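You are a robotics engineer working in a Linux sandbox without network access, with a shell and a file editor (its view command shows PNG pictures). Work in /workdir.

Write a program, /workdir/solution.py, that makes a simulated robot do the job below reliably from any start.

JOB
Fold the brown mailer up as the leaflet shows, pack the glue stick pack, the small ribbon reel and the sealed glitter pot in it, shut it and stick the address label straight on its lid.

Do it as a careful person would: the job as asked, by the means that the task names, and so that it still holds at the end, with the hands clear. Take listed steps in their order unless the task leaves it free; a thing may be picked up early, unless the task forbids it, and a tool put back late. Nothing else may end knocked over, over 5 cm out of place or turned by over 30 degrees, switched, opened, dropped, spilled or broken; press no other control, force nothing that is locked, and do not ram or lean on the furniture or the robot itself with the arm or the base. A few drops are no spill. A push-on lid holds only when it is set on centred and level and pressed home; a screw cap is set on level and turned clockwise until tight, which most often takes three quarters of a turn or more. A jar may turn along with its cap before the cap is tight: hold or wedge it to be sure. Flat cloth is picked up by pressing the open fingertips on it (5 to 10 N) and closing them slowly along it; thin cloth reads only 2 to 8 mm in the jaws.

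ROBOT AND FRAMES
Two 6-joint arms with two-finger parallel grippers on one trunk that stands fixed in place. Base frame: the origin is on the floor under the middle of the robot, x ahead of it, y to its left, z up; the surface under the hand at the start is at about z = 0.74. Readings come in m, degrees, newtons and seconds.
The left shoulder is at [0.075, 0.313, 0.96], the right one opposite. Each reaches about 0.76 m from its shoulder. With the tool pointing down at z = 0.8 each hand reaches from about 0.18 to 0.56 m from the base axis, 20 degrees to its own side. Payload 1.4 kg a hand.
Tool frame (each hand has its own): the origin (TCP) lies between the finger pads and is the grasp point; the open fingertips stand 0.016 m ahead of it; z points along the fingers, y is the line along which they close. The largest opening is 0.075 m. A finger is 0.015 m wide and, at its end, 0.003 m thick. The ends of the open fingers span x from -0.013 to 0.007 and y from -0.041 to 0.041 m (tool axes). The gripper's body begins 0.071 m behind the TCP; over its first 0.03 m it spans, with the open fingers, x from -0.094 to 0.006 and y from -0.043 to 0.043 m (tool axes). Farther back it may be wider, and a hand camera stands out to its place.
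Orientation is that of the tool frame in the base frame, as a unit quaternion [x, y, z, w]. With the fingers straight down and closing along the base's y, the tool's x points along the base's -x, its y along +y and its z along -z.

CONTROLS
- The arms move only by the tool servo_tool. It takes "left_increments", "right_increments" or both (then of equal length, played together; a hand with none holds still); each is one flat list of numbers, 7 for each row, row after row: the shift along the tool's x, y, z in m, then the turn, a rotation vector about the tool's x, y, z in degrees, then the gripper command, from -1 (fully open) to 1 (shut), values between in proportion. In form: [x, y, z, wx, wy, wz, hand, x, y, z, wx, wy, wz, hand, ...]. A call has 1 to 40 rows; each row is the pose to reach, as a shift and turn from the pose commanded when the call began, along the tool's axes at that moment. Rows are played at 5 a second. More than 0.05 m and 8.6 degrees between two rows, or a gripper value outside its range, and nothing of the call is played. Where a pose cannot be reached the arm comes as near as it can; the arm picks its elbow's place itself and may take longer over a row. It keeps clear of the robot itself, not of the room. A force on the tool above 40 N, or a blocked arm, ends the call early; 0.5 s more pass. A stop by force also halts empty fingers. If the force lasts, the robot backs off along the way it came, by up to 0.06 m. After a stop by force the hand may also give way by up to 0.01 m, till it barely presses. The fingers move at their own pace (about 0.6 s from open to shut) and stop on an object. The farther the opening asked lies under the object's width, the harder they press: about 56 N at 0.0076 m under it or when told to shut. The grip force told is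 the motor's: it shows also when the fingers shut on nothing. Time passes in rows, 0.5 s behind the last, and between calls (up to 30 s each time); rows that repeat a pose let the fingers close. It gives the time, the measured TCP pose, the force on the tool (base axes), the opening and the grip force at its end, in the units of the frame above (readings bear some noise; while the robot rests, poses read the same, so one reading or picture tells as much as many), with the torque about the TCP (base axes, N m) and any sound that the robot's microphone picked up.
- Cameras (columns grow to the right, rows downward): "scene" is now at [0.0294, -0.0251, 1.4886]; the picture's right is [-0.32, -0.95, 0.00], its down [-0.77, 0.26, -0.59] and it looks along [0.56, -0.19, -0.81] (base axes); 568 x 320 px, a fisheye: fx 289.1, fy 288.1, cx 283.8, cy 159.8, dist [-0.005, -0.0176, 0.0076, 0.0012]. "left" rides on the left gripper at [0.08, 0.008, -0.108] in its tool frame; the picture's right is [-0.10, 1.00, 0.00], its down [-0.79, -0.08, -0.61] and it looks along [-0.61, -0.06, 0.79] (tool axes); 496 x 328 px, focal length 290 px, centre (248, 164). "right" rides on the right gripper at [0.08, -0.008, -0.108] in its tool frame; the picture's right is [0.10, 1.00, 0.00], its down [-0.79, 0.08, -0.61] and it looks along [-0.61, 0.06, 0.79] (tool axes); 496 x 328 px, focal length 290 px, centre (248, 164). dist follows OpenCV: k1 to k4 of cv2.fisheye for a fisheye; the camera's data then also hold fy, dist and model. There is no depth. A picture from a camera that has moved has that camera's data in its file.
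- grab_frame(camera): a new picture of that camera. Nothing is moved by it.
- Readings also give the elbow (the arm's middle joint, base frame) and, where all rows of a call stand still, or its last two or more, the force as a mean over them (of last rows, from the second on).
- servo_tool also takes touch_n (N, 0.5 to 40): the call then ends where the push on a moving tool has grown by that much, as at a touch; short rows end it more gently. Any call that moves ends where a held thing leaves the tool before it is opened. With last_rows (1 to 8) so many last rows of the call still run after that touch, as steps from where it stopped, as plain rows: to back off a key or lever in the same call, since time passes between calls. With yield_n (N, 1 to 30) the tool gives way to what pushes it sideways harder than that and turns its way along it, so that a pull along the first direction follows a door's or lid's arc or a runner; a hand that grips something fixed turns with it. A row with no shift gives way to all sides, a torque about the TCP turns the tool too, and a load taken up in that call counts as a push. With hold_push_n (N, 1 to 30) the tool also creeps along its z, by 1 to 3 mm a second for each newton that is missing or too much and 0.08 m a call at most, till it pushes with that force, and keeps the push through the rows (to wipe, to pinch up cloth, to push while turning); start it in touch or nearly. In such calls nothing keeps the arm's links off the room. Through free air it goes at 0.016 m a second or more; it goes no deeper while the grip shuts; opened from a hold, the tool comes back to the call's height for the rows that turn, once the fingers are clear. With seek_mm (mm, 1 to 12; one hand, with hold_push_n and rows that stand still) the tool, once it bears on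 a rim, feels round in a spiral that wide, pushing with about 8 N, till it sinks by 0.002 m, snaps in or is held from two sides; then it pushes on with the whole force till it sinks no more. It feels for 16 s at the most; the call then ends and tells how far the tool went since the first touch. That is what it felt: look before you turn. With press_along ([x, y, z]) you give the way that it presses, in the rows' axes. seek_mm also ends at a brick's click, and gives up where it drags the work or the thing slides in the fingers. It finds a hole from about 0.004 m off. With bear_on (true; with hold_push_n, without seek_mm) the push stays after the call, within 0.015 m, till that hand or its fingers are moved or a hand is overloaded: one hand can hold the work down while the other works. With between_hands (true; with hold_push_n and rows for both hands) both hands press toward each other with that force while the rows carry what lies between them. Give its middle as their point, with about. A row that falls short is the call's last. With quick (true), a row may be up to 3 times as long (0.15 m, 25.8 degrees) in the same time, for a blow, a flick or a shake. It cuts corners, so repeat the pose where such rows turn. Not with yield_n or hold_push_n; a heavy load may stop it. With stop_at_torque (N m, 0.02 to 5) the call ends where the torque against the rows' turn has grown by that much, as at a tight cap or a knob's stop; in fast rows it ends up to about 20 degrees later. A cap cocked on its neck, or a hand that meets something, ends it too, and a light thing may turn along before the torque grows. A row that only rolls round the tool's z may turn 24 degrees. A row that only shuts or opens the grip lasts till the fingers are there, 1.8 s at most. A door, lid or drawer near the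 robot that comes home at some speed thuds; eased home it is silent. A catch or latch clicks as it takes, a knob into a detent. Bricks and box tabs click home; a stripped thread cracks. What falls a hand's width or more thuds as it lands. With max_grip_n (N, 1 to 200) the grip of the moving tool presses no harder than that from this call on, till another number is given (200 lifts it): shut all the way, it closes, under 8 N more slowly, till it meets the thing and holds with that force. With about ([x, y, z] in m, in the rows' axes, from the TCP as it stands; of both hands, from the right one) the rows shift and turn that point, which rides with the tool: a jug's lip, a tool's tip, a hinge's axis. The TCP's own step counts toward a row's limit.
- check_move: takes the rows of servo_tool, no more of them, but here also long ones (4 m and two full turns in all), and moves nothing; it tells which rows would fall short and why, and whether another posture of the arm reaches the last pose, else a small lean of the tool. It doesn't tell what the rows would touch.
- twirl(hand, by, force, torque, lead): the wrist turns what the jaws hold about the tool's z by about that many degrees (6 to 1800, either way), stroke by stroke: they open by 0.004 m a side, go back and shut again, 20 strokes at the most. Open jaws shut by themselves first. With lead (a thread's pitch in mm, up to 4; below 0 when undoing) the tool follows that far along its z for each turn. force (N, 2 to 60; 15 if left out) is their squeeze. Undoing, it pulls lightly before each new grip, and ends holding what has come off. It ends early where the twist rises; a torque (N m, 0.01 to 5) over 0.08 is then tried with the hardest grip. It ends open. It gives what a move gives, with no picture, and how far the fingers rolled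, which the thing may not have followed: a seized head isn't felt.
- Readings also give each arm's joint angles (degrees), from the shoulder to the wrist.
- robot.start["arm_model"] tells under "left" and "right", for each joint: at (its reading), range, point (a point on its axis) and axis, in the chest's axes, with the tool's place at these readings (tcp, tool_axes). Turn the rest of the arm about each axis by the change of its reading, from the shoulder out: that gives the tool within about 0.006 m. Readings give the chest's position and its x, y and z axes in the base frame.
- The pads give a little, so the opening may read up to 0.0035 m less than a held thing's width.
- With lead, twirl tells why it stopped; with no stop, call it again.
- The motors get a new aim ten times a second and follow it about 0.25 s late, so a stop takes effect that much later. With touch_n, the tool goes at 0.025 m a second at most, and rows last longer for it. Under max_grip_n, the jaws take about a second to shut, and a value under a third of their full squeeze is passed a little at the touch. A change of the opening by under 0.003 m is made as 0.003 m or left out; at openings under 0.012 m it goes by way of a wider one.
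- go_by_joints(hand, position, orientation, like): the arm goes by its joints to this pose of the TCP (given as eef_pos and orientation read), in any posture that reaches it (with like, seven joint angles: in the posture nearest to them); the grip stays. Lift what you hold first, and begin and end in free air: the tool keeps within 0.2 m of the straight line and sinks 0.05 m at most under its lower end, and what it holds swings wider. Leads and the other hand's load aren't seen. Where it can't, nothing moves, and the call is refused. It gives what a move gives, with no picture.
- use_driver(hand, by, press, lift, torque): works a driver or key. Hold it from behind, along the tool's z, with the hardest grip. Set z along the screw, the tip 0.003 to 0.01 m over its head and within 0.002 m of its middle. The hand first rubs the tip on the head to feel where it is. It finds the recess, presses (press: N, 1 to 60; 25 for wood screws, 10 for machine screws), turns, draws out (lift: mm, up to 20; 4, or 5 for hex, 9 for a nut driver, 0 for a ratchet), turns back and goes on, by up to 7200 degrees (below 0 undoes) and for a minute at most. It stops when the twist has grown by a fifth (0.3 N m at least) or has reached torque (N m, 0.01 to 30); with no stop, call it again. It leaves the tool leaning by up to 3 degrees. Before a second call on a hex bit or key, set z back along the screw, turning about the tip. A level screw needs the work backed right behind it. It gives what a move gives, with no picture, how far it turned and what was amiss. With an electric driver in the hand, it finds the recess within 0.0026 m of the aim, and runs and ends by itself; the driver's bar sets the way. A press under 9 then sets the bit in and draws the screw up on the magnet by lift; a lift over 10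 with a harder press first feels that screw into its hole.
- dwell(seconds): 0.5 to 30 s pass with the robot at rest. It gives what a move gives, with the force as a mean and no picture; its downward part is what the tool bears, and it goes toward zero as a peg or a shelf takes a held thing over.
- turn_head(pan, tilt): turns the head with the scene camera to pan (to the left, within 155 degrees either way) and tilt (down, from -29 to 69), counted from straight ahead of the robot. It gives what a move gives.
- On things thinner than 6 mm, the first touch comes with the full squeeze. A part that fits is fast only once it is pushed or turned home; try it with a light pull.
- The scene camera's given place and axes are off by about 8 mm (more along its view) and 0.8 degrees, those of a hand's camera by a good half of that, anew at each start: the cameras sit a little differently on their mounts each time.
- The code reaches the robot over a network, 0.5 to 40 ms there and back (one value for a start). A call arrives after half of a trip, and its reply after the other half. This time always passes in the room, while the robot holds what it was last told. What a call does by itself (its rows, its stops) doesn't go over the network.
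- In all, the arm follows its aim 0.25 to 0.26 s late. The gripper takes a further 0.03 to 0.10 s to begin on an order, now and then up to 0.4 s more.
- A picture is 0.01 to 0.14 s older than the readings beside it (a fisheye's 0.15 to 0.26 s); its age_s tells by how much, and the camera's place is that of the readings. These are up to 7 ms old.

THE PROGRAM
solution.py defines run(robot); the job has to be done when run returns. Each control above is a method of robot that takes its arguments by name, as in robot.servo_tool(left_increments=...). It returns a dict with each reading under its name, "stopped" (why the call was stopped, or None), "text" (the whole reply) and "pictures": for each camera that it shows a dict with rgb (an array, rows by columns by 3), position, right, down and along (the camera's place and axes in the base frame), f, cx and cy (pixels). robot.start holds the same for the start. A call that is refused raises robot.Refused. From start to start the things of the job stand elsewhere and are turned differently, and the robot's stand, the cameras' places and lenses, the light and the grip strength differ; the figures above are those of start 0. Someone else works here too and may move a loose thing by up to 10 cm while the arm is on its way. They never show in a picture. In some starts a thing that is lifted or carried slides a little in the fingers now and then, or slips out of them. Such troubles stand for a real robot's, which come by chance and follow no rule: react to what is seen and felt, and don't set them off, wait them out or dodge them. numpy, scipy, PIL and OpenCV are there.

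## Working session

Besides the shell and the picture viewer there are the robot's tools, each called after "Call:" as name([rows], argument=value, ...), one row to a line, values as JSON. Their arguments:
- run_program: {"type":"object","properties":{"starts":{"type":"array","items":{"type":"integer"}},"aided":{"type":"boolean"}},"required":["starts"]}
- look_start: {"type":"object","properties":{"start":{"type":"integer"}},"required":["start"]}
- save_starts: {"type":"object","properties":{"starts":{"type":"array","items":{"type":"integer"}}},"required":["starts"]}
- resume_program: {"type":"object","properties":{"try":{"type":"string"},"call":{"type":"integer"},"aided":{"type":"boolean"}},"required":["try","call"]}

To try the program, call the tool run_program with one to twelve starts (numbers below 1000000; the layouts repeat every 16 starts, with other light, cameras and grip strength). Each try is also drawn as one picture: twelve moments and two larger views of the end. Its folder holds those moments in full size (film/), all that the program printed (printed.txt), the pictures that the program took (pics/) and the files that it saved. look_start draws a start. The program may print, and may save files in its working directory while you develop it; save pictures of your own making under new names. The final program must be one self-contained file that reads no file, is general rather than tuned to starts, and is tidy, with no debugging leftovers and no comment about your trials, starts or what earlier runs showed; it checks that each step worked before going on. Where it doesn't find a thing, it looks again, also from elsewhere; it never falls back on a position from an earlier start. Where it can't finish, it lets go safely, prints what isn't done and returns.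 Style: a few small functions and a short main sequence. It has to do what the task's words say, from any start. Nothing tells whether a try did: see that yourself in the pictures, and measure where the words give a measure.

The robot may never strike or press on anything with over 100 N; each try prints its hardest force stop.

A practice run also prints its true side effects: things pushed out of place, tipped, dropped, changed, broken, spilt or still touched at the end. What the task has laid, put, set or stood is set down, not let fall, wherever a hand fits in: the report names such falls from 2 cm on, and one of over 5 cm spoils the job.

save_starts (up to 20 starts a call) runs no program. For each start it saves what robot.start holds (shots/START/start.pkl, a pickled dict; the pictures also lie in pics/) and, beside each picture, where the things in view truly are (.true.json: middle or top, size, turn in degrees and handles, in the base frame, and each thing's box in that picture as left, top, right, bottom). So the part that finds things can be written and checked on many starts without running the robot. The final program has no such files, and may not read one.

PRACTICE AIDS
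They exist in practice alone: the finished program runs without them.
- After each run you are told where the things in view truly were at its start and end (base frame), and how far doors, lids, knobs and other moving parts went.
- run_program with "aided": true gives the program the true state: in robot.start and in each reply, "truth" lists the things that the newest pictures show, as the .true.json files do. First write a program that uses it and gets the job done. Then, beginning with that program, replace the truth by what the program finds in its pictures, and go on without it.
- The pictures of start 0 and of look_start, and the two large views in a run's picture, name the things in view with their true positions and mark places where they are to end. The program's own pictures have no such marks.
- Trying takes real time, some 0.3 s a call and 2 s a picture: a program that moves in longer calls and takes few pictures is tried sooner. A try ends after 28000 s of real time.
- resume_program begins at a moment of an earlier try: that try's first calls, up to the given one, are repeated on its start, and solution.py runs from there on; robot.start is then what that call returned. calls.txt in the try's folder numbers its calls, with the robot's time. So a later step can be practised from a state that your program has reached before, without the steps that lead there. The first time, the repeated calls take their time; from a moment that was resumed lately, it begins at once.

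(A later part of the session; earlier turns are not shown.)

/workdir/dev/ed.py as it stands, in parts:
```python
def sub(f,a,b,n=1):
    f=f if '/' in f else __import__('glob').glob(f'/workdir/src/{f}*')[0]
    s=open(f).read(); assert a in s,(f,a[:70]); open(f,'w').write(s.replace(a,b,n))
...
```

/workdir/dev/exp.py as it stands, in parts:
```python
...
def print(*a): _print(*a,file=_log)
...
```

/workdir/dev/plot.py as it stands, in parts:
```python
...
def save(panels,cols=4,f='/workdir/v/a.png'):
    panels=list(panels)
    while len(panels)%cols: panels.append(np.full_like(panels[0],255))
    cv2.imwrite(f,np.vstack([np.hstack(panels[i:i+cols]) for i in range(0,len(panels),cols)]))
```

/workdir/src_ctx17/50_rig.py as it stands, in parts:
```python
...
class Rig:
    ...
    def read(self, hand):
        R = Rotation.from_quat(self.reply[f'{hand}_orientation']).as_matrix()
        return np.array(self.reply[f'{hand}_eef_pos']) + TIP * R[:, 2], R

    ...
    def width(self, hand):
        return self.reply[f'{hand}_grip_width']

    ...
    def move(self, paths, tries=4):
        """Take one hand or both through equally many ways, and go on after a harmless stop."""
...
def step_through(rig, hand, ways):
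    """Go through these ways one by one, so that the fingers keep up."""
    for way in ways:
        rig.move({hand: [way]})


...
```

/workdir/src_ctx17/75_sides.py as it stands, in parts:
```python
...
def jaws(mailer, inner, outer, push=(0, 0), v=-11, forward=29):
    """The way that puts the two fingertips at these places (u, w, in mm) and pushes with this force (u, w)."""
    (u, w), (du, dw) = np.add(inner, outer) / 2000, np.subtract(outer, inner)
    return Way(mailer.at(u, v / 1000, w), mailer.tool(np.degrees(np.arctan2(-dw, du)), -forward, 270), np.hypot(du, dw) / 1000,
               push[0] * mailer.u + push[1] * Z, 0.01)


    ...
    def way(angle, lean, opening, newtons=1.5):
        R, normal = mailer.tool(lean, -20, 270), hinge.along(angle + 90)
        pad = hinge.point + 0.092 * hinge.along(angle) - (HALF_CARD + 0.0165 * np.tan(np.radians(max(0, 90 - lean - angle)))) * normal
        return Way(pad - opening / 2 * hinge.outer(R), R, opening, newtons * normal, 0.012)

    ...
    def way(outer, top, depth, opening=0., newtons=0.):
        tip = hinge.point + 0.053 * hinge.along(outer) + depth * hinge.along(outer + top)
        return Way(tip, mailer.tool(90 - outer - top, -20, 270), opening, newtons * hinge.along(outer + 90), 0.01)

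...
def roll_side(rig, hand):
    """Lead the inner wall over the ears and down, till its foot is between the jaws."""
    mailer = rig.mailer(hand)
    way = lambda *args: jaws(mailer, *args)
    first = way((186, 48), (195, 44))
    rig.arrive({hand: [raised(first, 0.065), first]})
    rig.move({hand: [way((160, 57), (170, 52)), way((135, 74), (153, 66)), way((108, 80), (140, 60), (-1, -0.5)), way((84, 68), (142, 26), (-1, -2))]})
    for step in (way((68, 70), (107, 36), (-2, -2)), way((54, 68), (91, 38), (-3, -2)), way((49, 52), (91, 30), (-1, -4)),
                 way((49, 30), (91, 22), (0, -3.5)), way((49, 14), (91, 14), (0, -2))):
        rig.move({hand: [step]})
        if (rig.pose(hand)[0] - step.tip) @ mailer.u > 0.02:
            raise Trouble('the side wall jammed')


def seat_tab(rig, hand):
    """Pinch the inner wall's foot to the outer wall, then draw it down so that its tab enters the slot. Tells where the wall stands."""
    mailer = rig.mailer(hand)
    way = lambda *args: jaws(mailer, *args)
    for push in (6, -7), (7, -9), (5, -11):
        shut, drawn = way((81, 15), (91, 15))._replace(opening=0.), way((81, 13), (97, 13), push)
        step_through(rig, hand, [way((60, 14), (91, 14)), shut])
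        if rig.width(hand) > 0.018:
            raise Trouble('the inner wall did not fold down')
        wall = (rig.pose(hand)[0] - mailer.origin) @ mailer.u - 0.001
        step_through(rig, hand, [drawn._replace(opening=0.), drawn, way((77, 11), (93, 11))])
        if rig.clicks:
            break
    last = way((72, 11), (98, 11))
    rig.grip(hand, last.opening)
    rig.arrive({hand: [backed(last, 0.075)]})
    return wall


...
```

```bash
cd /workdir && python3 - <<'E'
from PIL import Image
d='runs/109_start114/'
import glob
fs=[d+'pics/259_scene.png',d+'pics/267_right.png',glob.glob(d+'film/07*')[0],d+'pics/317_scene.png',d+'pics/319_right.png',d+'pics/318_left.png']
im=Image.new('RGB',(3*568,2*328))
for i,f in enumerate(fs):
    a=Image.open(f); 
    if 'film' in f: a=a.crop((a.width*0.3,a.height*0.15,a.width*0.8,a.height*0.65)).resize((568,320),Image.LANCZOS)
    im.paste(a,((i%3)*568,(i//3)*328))
im.save('/tmp/a.png')
E
sed -n 205,246p runs/109_start114/calls.txt | awk '{printf "%s:%s:%s ", $1,$2,substr($4,1,2)}'; echo; sed -n '/rolling the right wall/,/starting the left/p' runs/104_start64/log.txt | cut -c1-170; sed -n 213,256p src/50_rig.py; sed -n 278,330p src/50_rig.py
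```

```text
205:398.2:gr 206:398.3:gr 207:402.8:se 208:403.8:dw 209:406.3:se 210:407.3:se 211:410.0:se 212:420.5:dw 213:422.1:se 214:424.2:se 215:425.3:dw 216:426.3:dw 217:428.1:se 218:429.0:se 219:430.2:se 220:431.2:dw 221:434.3:se 222:435.3:dw 223:435.3:gr 224:435.4:gr 225:435.4:gr 226:438.8:se 227:439.9:dw 228:443.6:se 229:445.7:se 230:446.7:dw 231:446.7:gr 232:447.7:se 233:448.7:dw 234:452.7:se 235:454.6:se 236:455.3:se 237:456.0:se 238:457.0:se 239:457.9:se 240:458.8:se 241:459.9:se 242:461.2:se 243:462.2:se 244:464.1:se 245:465.1:dw 246:468.2:se 
-- 7 rolling the right wall
244 come_down: l(-13 10 24) e(4 3 6) F(1 1 1) w0 | (408 -41 741) -92 t0 
247 press: l(-20 5 4) e(-3 -3 -3) F(-3 -3 19) w0 | (408 -41 741) -92 t0 
248 raise_side: r(176 -24 100) e(0 -4 -2) F(-0 -1 -1) w60 | (408 -41 741) -92 t0 
250   look right ok n127 0.60 dtip(-4 -0 -1) (408 -38 -92) front=82~0 back=77~0 LfrontE=80~1 LbackE=93~1 RfrontE=86~1 RbackE=88~1 Router=20~1 | (408 -41 741) -92 t0 
251 raise_side: r(176 -18 26) e(0 2 2) F(-2 1 0) w60 | (408 -41 741) -92 t0 
253 raise_side: r(122 -18 86) e(-1 2 -0) F(-0 1 -1) w30 | (408 -41 741) -92 t0 front=85 Rinner=4 Router=55 Rtop=4
254 crease_top: r(122 -24 44) e(-1 0 -1) F(-0 -2 0) w30 | (408 -41 741) -92 t0 Rinner=2 Router=42 Rtop=2
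255 grip r(121 -24 44) F(0 -1 0) w2.2/56N | (408 -41 741) -92 t0 Router=49
256 crease_top: r(128 -25 38) e(-2 -1 -1) F(0 2 -0) w2/56N | (408 -41 741) -92 t0 Rinner=3 Router=40 Rtop=16
257 crease_top: r(136 -28 27) e(-1 -4 -2) F(0 1 2) w2/55N | (407 -42 741) -93 t0 Rinner=4 Router=26 Rtop=42
258 crease_top: r(138 -28 15) e(-2 -4 -3) F(1 -2 2) w2/56N | (407 -42 741) -93 t0 Router=11 Rtop=76
259 crease_top: r(130 -27 36) e(0 -3 -3) F(-1 1 -1) w2/56N | (408 -42 741) -93 t0 Rinner=3 Router=36 Rtop=44
260 grip r(129 -25 37) F(1 -0 -0) w25.2/0N | (408 -42 741) -93 t0 Rinner=2 Router=33 Rtop=38
261 crease_top: r(139 -22 104) e(-0 2 -1) F(1 -0 -1) w25 | (408 -42 741) -93 t0 Rtop=37
263 square_walls: r(170 20 161) e(-0 -0 1) F(-0 -4 -1) w0 | (408 -42 741) -93 t0 
265 nudge: r(114 104 100) e(-1 0 1) F(0 1 1) w0 | (408 -42 741) -93 t0 
267 nudge: r(108 38 109) e(2 -5 -6) F(0 5 -1) w0 | (408 -42 741) -93 t0 back=93 lid=3 Rwing=5
268 nudge: r(157 104 142) e(4 -0 -3) F(-0 -1 -1) w0 | (408 -42 741) -93 t0 back=87 lid=2 Rwing=2
270 square_walls: r(169 20 162) e(-1 -0 2) F(-0 4 -0) w0 | (408 -42 741) -93 t0 
272 nudge: r(66 -88 41) e(-1 -1 -0) F(1 0 1) w0 | (408 -42 741) -93 t0 Router=31
274 nudge: r(66 -55 45) e(2 -3 -2) F(1 -2 1) w0 | (408 -42 741) -93 t0 front=93 RfrontE=87 Router=30
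275 nudge: r(97 -98 93) e(0 1 1) F(-1 0 -2) w0 | (408 -42 741) -93 t0 front=87 RfrontE=83
277 roll_side: r(189 -10 46) e(-2 1 -0) F(0 -1 0) w10 | (408 -42 741) -93 t0 
279 roll_side: r(113 -11 47) e(-0 -0 0) F(1 1 2) w72 | (408 -42 741) -93 t0 front=86 RfrontE=85 Rinner=8 Router=64 Rtop=78
280 roll_side: r(85 -12 51) e(-2 -1 -2) F(1 1 1) w52 | (408 -42 741) -93 t0 RfrontE=87 Rinner=7 Router=78 Rtop=77
281 roll_side: r(69 -13 52) e(-4 -2 -1) F(4 1 2) w48 | (408 -42 741) -93 t0 RbackE=90 RfrontE=90 Rinner=6 Router=90 Rtop=70
282 roll_side: r(70 -14 36) e(0 -3 -5) F(1 0 2) w48 | (409 -42 741) -93 t0 Rinner=12 Rtop=95
283 roll_side: r(69 -13 24) e(-1 -2 -2) F(0 0 3) w43 | (409 -42 741) -93 t0 Rinner=35 Rtop=97
284 roll_side: r(67 -12 14) e(-3 -1 0) F(0 -1 2) w43 | (409 -42 741) -93 t0 Rinner=42
285 seat_tab: r(76 -10 14) e(0 1 0) F(-1 -0 1) w31 | (409 -42 741) -93 t0 Rinner=69 Router=88 Rtop=88
286 seat_tab: r(84 -9 15) e(-2 2 -0) F(-1 2 0) w8/56N | (409 -43 741) -92 t0 Rinner=112 Router=90 Rtop=68
287 seat_tab: r(89 -10 13) e(-0 1 -0) F(-8 -0 10) w8/55N | (409 -43 741) -92 t0 
288 seat_tab: r(93 -13 8) e(4 -2 -5) F(-7 -0 5) w17/3N | (409 -43 741) -92 t0 Rinner=101 Rtop=79
289 seat_tab: r(83 -8 13) e(-2 3 2) F(-0 1 -2) w16 | (409 -43 741) -92 t0 Rinner=100
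290 seat_tab: r(75 -9 15) e(-1 2 1) F(1 -0 1) w31 | (409 -43 741) -92 t0 
   >> heard: click
291 seat_tab: r(85 -8 16) e(-1 3 1) F(-2 1 -0) w8/56N | (409 -43 741) -92 t0 Rinner=101
292 seat_tab: r(91 -11 12) e(2 0 -1) F(-10 -1 15) w8/56N | (409 -43 741) -92 t0 front=87
293 seat_tab: r(95 -13 5) e(6 -2 -8) F(-8 2 6) w16/3N | (409 -45 741) -92 t0 back=88 front=88 Rinner=99 Rtop=82
294 seat_tab: r(82 -8 11) e(-3 3 0) F(1 -1 -0) w15 | (409 -45 741) -92 t0 
295 grip r(81 -8 12) F(-0 1 -1) w26.6/0N | (409 -45 741) -92 t0 
296 seat_tab: r(85 -47 76) e(0 1 -1) F(-1 2 -1) w27 | (409 -45 741) -92 t0 
298 click_tab: r(84 1 72) e(1 1 -1) F(-1 -0 1) w0 | (409 -45 741) -92 t0 
300 press: r(84 -5 57) e(2 -4 -4) F(1 -2 12) w0 | (409 -45 741) -92 t0 Rinner=90 Rtop=90
301 let_go: r(83 1 101) e(-0 1 1) F(0 -0 -2) w0 | (409 -45 741) -92 t0 
304 let_go: l(-18 8 95) e(1 0 -1) F(-1 -1 -2) w0 | (409 -45 741) -92 t0 
310   look scene ok n312 0.88  (409 -39 -92) front=87~1 back=87~0 LfrontE=80~1 LbackE=93~1 RfrontE=86~1 RbackE=88~1 Router=89~1 Rtop=90~1 Rinner=81~2 | (409 -45 741) -92 
310   look left ok n220 0.77 dtip(-1 -0 0) (409 -39 -92) front=87~1 back=88~0 LfrontE=80~1 LbackE=93~1 RfrontE=86~1 RbackE=88~1 Router=89~1 Rtop=90~1 Rinner=81~2 | (409 -
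310   look right ok n280 0.80 dtip(0 -0 0) (409 -39 -92) front=87~1 back=88~0 LfrontE=80~1 LbackE=93~1 RfrontE=86~1 RbackE=88~1 Router=89~1 Rtop=90~1 Rinner=81~2 | (409 -
310 SURVEY Router 90>89/89 Rinner 90>81/90 cpu0.9
== s8: call 310, t=0 s, real 1086 s
-- 8 starting the left wall
def from_shoulder(hand, point, lean, sideways=0, roll=0):
    """A tool at this point that leans toward its shoulder and sideways; at no roll its camera is on the shoulder's side."""
    back = shoulder(hand) - point
    return Place([0, 0, np.degrees(np.arctan2(back[1], back[0]))]).tool(lean, sideways * SIDE[hand], roll * SIDE[hand])


def come_down(rig, ways, height=0.09):
    """Bring hands to just above these ways."""
    rig.arrive({hand: [raised(way, height), raised(way, 0.012)] for hand, way in ways.items()})


def press(rig, hand, way, newtons):
    pressing = way._replace(force=-newtons * Z, step=0.012)
    rig.move({hand: [way._replace(step=0.004), pressing]})
    return pressing


def step_through(rig, hand, ways):
    """Go through these ways one by one, so that the fingers keep up."""
    for way in ways:
        rig.move({hand: [way]})


def let_go(rig, ways, height=0.09):
    rig.arrive({hand: [way._replace(force=0 * Z, step=0.02), raised(way, height)] for hand, way in ways.items()})


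def park(rig, *hands, wide=False):
    """Lift these hands and take them to their own sides, where their cameras see the mailer, or far out of the way."""
    paths = {}
    for hand in hands:
        if wide:
            spot = np.array([0.22, 0.52 * SIDE[hand], 0.95])
            R = from_shoulder(hand, spot, 0, 0, 45)
        else:
            spot = np.array([0.27, np.clip(rig.known.pose[1], -0.1, 0.03) + 0.23 * SIDE[hand], 0.99])
            R = leaning(125 * SIDE[hand], 35)
        tip, now = rig.pose(hand)
        lifted, parked = Way(tip + max(0, 0.87 - tip[2]) * Z, now, rig.opening[hand]), Way(spot, R, rig.opening[hand])
        paths[hand] = [lifted if rig.reaches(hand, [lifted]) else parked, parked, parked._replace(opening=0.)]
    rig.arrive(paths)


def retreat(rig, *hands):

def locate(rig):
    """Fit the mailer anew in the scene camera's picture; search for it if it has been moved."""
    rig.turn_head(0, 62)
    rig.known.doubt(POSE, (0.006, 0.006, 3))
    if not rig.look('scene'):
        park(rig, *SIDE, wide=True)
        find_mailer(rig, rig.known.pose[2] + np.arange(-60, 61, 5))
    return rig.mailer()


def survey(rig, creases):
    """Measure these creases and the mailer's pose with all three cameras; search for it if it has been moved."""
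    park(rig, *SIDE)
    rig.turn_head(0, 62)
    views, known = [rig.view(camera) for camera in ('scene', *SIDE)], rig.known
    state, covariance = known.state.copy(), known.covariance.copy()
    for span in 0, 20, 90:
        if span:
            known.reset(POSE, search_pose(state, views[0], state[POSE][2] + np.arange(-span, span + 1, 5))[POSE], (0.005, 0.005, 2))
        known.doubt(POSE, (0.006, 0.006, 3))
        known.measure(views, creases)
        if sum(known.take_in(view) for view in views) > 1:
            return
        known.state, known.covariance = state.copy(), covariance.copy()
    park(rig, *SIDE, wide=True)
    find_mailer(rig, range(0, 360, 5))


def viewing_way(rig, hand, target, lean, sideways, roll):
    """A way from which the hand's camera sees the target, drawn toward the shoulder till it is in reach."""
    for nearer in np.arange(0, 0.3, 0.02):
        point = target + nearer * unit((shoulder(hand) - target) * [1, 1, 0])
        R = from_shoulder(hand, point, lean, sideways, roll)
        ray = R @ unit(np.array([-0.35, 0, 1]))
        way = Way(point + 0.1 * Z - 0.06 * ray * [1, 1, 0] / max(0.5, -ray[2]), R, OPEN)
        if rig.reaches(hand, [way], 8):
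            return way
    raise Trouble('the mailer is out of reach')


def calibrate(rig, hand):
    """Learn the arm's errors from pictures of the flat blank in several postures."""
    views = []
    for posture in (20, 30, 60), (30, 0, 95), (24, 0, 0), (20, -25, -60), (35, 0, -95):
        rig.arrive({hand: [viewing_way(rig, hand, rig.mailer().at(0, 0.04), *posture)]})
        views.append(rig.view(hand))
        if not rig.known.take_in_from_afar(views[-1]):
            park(rig, hand)
            locate(rig)
    rig.known.take_in_fingertips(views)
    park(rig, hand)
```

View /tmp/a.png

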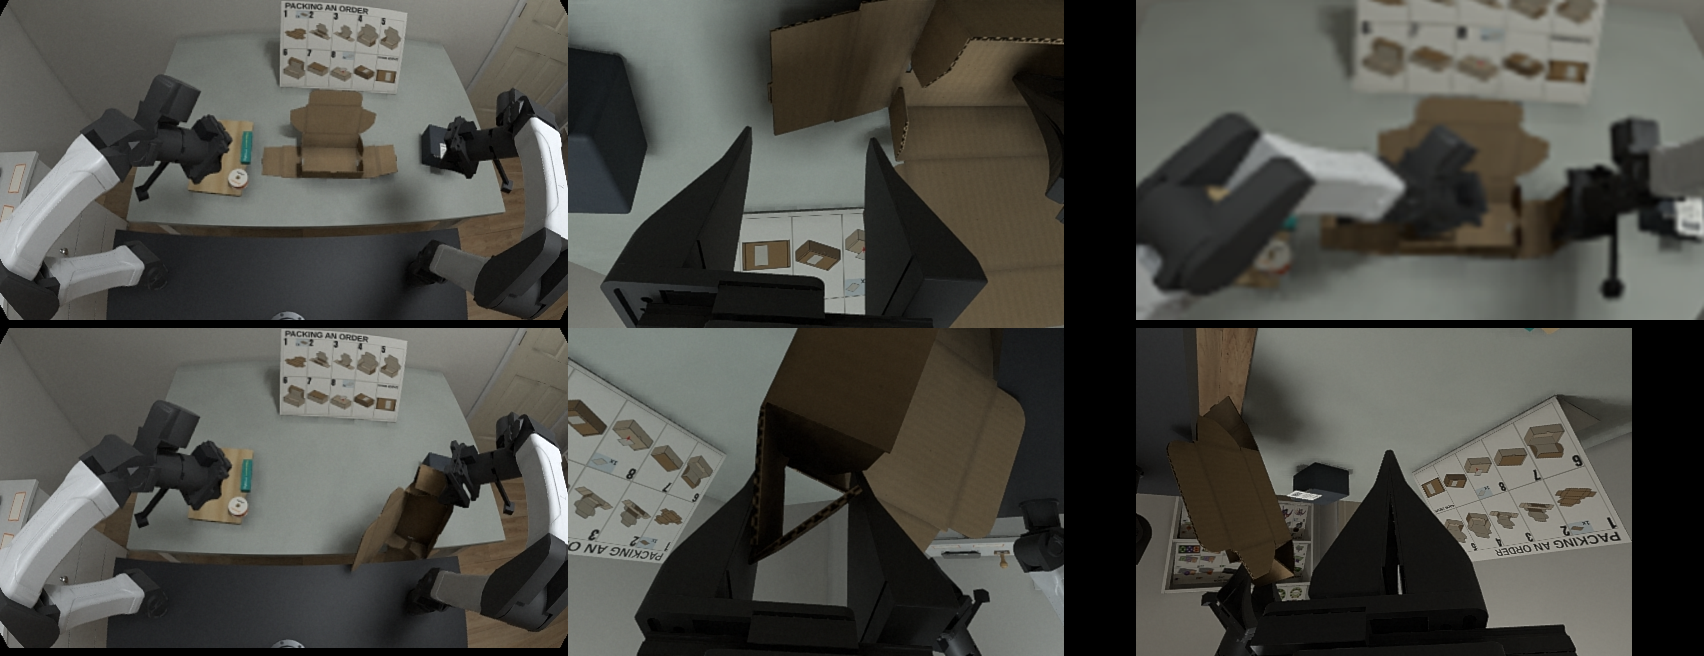

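```bash
cd /workdir && grep -l "did not fold down" runs/*/log.txt; cat > dev/rl.py <<'E'
import re,sys,glob
for f in sorted(sum((glob.glob(f'/workdir/runs/{r}_start*/log.txt') for r in sys.argv[1:]),[])):
    st={}; out=[]; n=0
    for l in open(f):
        if ' | ' in l and ' look ' not in l or ' look ' in l:
            for k,v in re.findall(r'(\w+)=(-?\d+)(?= |$)',l.split('|')[-1].strip()): st[k]=int(v)
        m=re.match(r'\d+ (roll_side|seat_tab): (\w)\((\S+) (\S+) (\S+)\) e\((\S+) (\S+) (\S+)\) F\((\S+) (\S+) (\S+)\) w(\d+)',l)
        if m:
            H=m[2].upper(); sg=1 if H=='R' else -1
            out.append((m[1],H,f"{sg*int(m[6]):+d},{int(m[8]):+d} F{sg*int(m[9]):+d} {st.get(H+'outer')}/{st.get(H+'top')}/{st.get(H+'inner')}"))
        elif out and re.match(r'\d+ (click_tab|retreat)',l):
            r=[o for o in out if o[0]=='roll_side']; s=[o for o in out if o[0]=='seat_tab']
            print(f.split('/')[-2][:12].ljust(12),out[0][1],' | '.join(o[2].ljust(18) for o in r[-3:]+s[:2]),len(s)); out=[]
E
python3 dev/rl.py 104 103 | cut -c1-170; grep -n "inner" src/30_mailer.py | head
```

```text
103_start34  R +0,-4 F-1 90/91/19 | -1,-1 F-1 90/93/41 | -3,-1 F+1 90/94/46 | -1,-2 F-2 89/94/62 | -2,-1 F-1 90/68/112 11
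103_start34  L -1,-7 F+1 90/99/11 | -1,-3 F-1 90/99/33 | +0,-2 F+1 90/99/44 | +1,-2 F-1 88/86/70 | +0,-2 F-2 90/67/113 6
103_start36  R +1,-5 F+0 90/99/12 | +1,-1 F+0 90/99/36 | +1,+1 F-1 90/99/43 | +2,+1 F-3 90/99/58 | +1,+1 F-2 90/70/110 9
103_start36  L +0,-5 F+1 90/99/8  | -1,-3 F+0 90/99/33 | -1,+0 F+2 90/99/44 | +0,-1 F-2 90/99/57 | -1,+0 F-4 90/68/112 6
103_start41  R +0,-5 F+1 90/97/9  | -2,-2 F-1 90/99/34 | -2,-2 F-3 88/99/45 | -3,-1 F-5 90/99/55 | -3,+0 F-3 90/70/111 7
103_start41  L -1,-5 F+0 90/98/8  | -1,-3 F+1 90/98/33 | -2,-1 F-2 90/98/43 | -1,-1 F-2 90/98/55 | -2,-1 F-2 90/70/110 6
103_start45  R +0,-4 F+0 90/95/9  | -1,-1 F+1 90/98/32 | -1,+0 F+1 90/98/43 | -1,-1 F+0 90/98/56 | -1,+0 F-3 90/69/111 6
103_start45  L +0,-6 F+1 90/98/8  | +0,-3 F+0 90/99/31 | -1,-2 F+0 90/99/42 | +0,-3 F-1 90/99/56 | +0,-2 F-3 90/68/112 6
103_start49  R -1,-4 F+0 90/91/15 | +0,-1 F-1 90/93/39 | -1,-2 F+3 90/95/47 | -1,+0 F-1 90/95/59 | +0,+0 F-1 90/67/113 16
103_start49  L -1,-7 F+0 90/99/10 | +0,-3 F-1 90/99/33 | -1,+0 F+1 90/99/43 | -1,+0 F-1 90/99/55 | -1,+1 F-1 90/69/111 6
103_start58  R +0,-6 F-1 90/98/11 | +1,-6 F+1 90/98/37 | +1,-3 F+1 90/98/44 | +1,-4 F-1 89/98/58 | -1,-3 F+0 89/69/111 6
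103_start58  L +1,-5 F+1 90/97/8  | -1,-1 F+0 90/99/31 | -1,+0 F-1 90/99/42 | -1,+0 F-2 90/99/55 | -1,+1 F-3 90/68/112 6
103_start59  R +0,-5 F+1 90/95/12 | -2,-3 F+1 90/97/34 | -4,-1 F+1 90/97/41 | -3,-1 F-3 89/97/56 | -3,+0 F-2 89/70/110 6
103_start59  L +0,-5 F-1 90/98/8  | +1,-3 F+1 90/99/33 | -1,+0 F+1 90/99/42 | +1,-1 F-1 89/98/58 | -1,-1 F-1 90/69/111 6
103_start62  R -3,+0 F+1 91/74/28 | -2,-3 F+0 88/83/54 | -2,-1 F+1 88/83/61 | -1,-1 F-3 88/84/74 | -3,+0 F-4 90/72/108 11
103_start62  L +0,-4 F+1 90/97/9  | -1,-1 F+0 90/99/30 | +1,+0 F+3 90/99/46 | +0,+1 F-2 90/99/56 | -1,+1 F-1 90/70/110 6
103_start69  R -1,-3 F+0 87/96/14 | -2,-3 F+1 88/97/41 | -5,-3 F+0 88/97/45 | -4,-3 F-2 88/97/59 | -4,-4 F-4 90/67/113 11
103_start69  L -1,-5 F+2 90/98/8  | -1,-2 F+0 90/98/33 | -3,-1 F+3 90/98/42 | -2,-1 F-2 90/98/56 | -2,+0 F-3 90/69/111 6
103_start75  R +1,-6 F+1 90/96/8  | +0,-3 F+3 90/99/32 | -1,-1 F+3 90/99/41 | +1,-2 F-3 89/99/57 | +0,-1 F-2 90/70/111 6
103_start75  L +0,-6 F+1 90/98/8  | -1,-2 F+0 90/98/33 | -1,+0 F+1 90/98/43 | +0,+0 F+1 90/98/57 | -1,+1 F-2 90/68/112 6
104_start64  R +0,-5 F+1 90/95/12 | -1,-2 F+0 90/97/35 | -3,+0 F+0 90/97/42 | +0,+0 F-1 88/88/69 | -2,+0 F-1 90/68/112 11
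104_start64  L +1,-6 F+1 90/99/9  | +1,-3 F+1 90/99/33 | +2,-1 F+0 88/99/47 | +2,-1 F+0 90/99/56 | +1,-1 F-3 90/69/111 6
104_start65  R +0,-3 F+1 90/95/14 | +0,-1 F+1 90/98/36 | -1,-2 F+0 90/98/44 | +0,-2 F-2 90/98/59 | +1,-2 F-2 90/73/107 11
104_start65  L -2,-8 F+0 90/99/12 | -1,-4 F+0 90/99/35 | -1,-2 F+0 90/99/45 | +0,-2 F-3 90/99/56 | -3,-1 F-4 90/71/110 12
104_start67  R -1,-5 F+1 90/94/12 | -1,-3 F-1 90/96/35 | -1,-1 F+0 90/97/45 | +0,-2 F-1 90/97/57 | +0,-1 F+0 90/69/111 6
104_start67  L +0,-6 F+0 90/99/9  | -2,-3 F+1 90/99/32 | +1,-2 F+3 90/99/54 | +1,-1 F+0 88/86/73 | -1,-1 F-1 90/69/112 6
104_start70  R +1,-5 F+0 90/98/13 | -1,-5 F+1 90/98/40 | -4,-3 F+0 90/98/43 | -2,-3 F-2 90/98/58 | -3,-4 F-1 90/70/110 11
104_start70  L +0,-5 F+0 90/99/9  | +0,-3 F+1 90/99/33 | -1,-1 F+2 90/99/43 | +1,-1 F-3 90/99/58 | +0,+0 F-1 90/70/110 6
104_start71  R +0,-6 F+0 90/98/10 | +1,-4 F-1 90/98/37 | +0,-2 F+1 90/98/44 | +1,-2 F-3 90/98/56 | +0,-2 F-2 90/70/110 11
104_start71  L +0,-5 F+1 90/98/8  | -2,-2 F+1 90/99/32 | -2,-1 F+2 90/99/42 | -1,-1 F-1 90/99/57 | -2,+0 F-3 90/70/110 6
104_start72  R +1,-4 F+1 90/98/8  | +1,-2 F+0 90/98/33 | +1,+0 F+0 90/98/42 | +3,-1 F+1 90/98/60 | +1,-1 F-1 90/67/113 11
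104_start72  L +0,-7 F+2 90/99/12 | -1,-5 F+0 90/99/36 | -3,-2 F+0 90/99/41 | +0,-3 F-2 89/98/58 | -1,-5 F-3 90/69/112 11
104_start74  R -1,-5 F+2 90/94/11 | +0,-3 F+1 90/97/37 | -1,-1 F+2 89/97/44 | +1,-2 F-2 89/97/59 | +0,-2 F-4 90/70/110 6
104_start74  L +0,-5 F+1 90/97/8  | -1,-3 F+0 90/99/33 | -3,-1 F+3 90/99/41 | +0,-1 F-2 90/99/55 | -1,-1 F-2 90/69/111 6
104_start76  R +0,-4 F+1 90/89/16 | -1,-3 F+0 90/91/43 | -1,-2 F+0 90/93/50 | +0,-3 F-1 89/95/61 | -1,-1 F+1 90/68/112 6
104_start76  L +1,-5 F+1 90/98/8  | -1,-2 F+1 90/99/32 | -4,+1 F+3 90/99/40 | -2,+1 F-1 90/99/53 | -2,+2 F-5 90/69/111 6
104_start78  R +2,-5 F+1 90/98/9  | +2,-3 F+0 90/98/35 | +2,-1 F+3 90/98/43 | +3,-2 F-2 90/98/57 | +2,-1 F+0 90/69/111 6
104_start78  L +0,-5 F+1 90/99/8  | +0,-3 F+0 90/99/33 | +0,-3 F+1 90/99/44 | +1,-3 F-2 89/99/57 | +1,-2 F+0 90/69/111 6
104_start79  R -1,-5 F+0 90/90/16 | +0,-5 F+0 90/92/43 | +0,-2 F+1 90/94/48 | +2,-3 F-2 89/94/64 | +0,-2 F-1 90/67/113 11
104_start79  L -1,-8 F+1 90/99/9  | -2,-3 F+0 90/99/31 | -5,-1 F+1 90/99/41 | -2,-2 F+1 90/99/55 | -2,-1 F-2 90/69/111 6
104_start85  R -1,-3 F+0 88/95/14 | -1,-3 F+1 88/97/40 | -3,-2 F-2 88/97/45 | -4,-3 F-2 88/97/58 | -5,-2 F-2 90/70/110 6
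104_start85  L +2,-5 F+3 90/99/9  | -1,-3 F+2 90/99/32 | -2,+0 F+1 90/99/42 | +0,+0 F-1 90/99/57 | -2,+1 F-1 90/69/111 6
104_start91  R +2,-5 F+2 90/99/10 | +1,-4 F-1 90/99/35 | +0,-2 F+1 90/99/45 | +2,-3 F-1 89/99/58 | +0,-3 F-2 89/70/110 6
104_start91  L +0,-5 F+0 90/99/9  | -1,-3 F+0 90/99/34 | -2,-1 F+1 90/99/43 | -1,-2 F-1 89/99/57 | -1,-1 F-1 90/69/111 6
22:        'inner': ('top', 148, [(148, -48.3), (197, -45.7), (197, 45.7), (148, 48.3)]),
```

```bash
cd /workdir && python3 - <<'E'
exec(open('/workdir/dev/ed.py').read())
sub('75','''    """Lead the inner wall over the ears and down, till its foot is between the jaws."""''','''    """Lead the inner wall over the ears and down, with a fingertip on its face: its edge would wedge against the pad."""''')
sub('75','''way((49, 30), (91, 22), (0, -3.5)), way((49, 14), (91, 14), (0, -2))):''','''way((52, 33), (91, 24), (0, -3.5)), way((58, 22), (91, 18), (1, -2))):''')
sub('75','''        step_through(rig, hand, [way((60, 14), (91, 14)), shut])
        if rig.width(hand) > 0.018:
''','''        step_through(rig, hand, [way((64, 15), (91, 15)), shut])
        if rig.width(hand) > 0.018:
            rig.move({hand: [way((35, 15), (100, 15))]})
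''')
E
sed -n '/^def roll_side/,/^def click_tab/p' src/75_sides.py; ./mk.sh dev/full.py
```

```text
def roll_side(rig, hand):
    """Lead the inner wall over the ears and down, with a fingertip on its face: its edge would wedge against the pad."""
    mailer = rig.mailer(hand)
    way = lambda *args: jaws(mailer, *args)
    first = way((186, 48), (195, 44))
    rig.arrive({hand: [raised(first, 0.065), first]})
    rig.move({hand: [way((160, 57), (170, 52)), way((135, 74), (153, 66)), way((108, 80), (140, 60), (-1, -0.5)), way((84, 68), (142, 26), (-1, -2))]})
    for step in (way((68, 70), (107, 36), (-2, -2)), way((54, 68), (91, 38), (-3, -2)), way((49, 52), (91, 30), (-1, -4)),
                 way((52, 33), (91, 24), (0, -3.5)), way((58, 22), (91, 18), (1, -2))):
        rig.move({hand: [step]})
        if (rig.pose(hand)[0] - step.tip) @ mailer.u > 0.02:
            raise Trouble('the side wall jammed')


def seat_tab(rig, hand):
    """Pinch the inner wall's foot to the outer wall, then draw it down so that its tab enters the slot. Tells where the wall stands."""
    mailer = rig.mailer(hand)
    way = lambda *args: jaws(mailer, *args)
    for push in (6, -7), (7, -9), (5, -11):
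        shut, drawn = way((81, 15), (91, 15))._replace(opening=0.), way((81, 13), (97, 13), push)
        step_through(rig, hand, [way((64, 15), (91, 15)), shut])
        if rig.width(hand) > 0.018:
            rig.move({hand: [way((35, 15), (100, 15))]})
            raise Trouble('the inner wall did not fold down')
        wall = (rig.pose(hand)[0] - mailer.origin) @ mailer.u - 0.001
        step_through(rig, hand, [drawn._replace(opening=0.), drawn, way((77, 11), (93, 11))])
        if rig.clicks:
            break
    last = way((72, 11), (98, 11))
    rig.grip(hand, last.opening)
    rig.arrive({hand: [backed(last, 0.075)]})
    return wall


def click_tab(rig, hand, wall):
```

```bash
cd /workdir && sed -i 's/way((64, 15), (91, 15)), shut/way((62, 14), (91, 14)), shut/' src/75_sides.py && ./mk.sh dev/full.py && python3 dev/dry2.py 74 65 2>&1 | tail -4
```

```text
74 [0.38 0.01] [ 0.4  -0.06]
  adapt pinch_label:r=6 | arm  | hit 
65 [ 0.39 -0.06] [ 0.4  -0.13]
  adapt Rstart_side:l=6 lay_in:l=4 peel_label:r=9 pinch_label:r=4 | arm  | hit start_front_wall:lreel=-1 bend_back_wall:lreel=1
```

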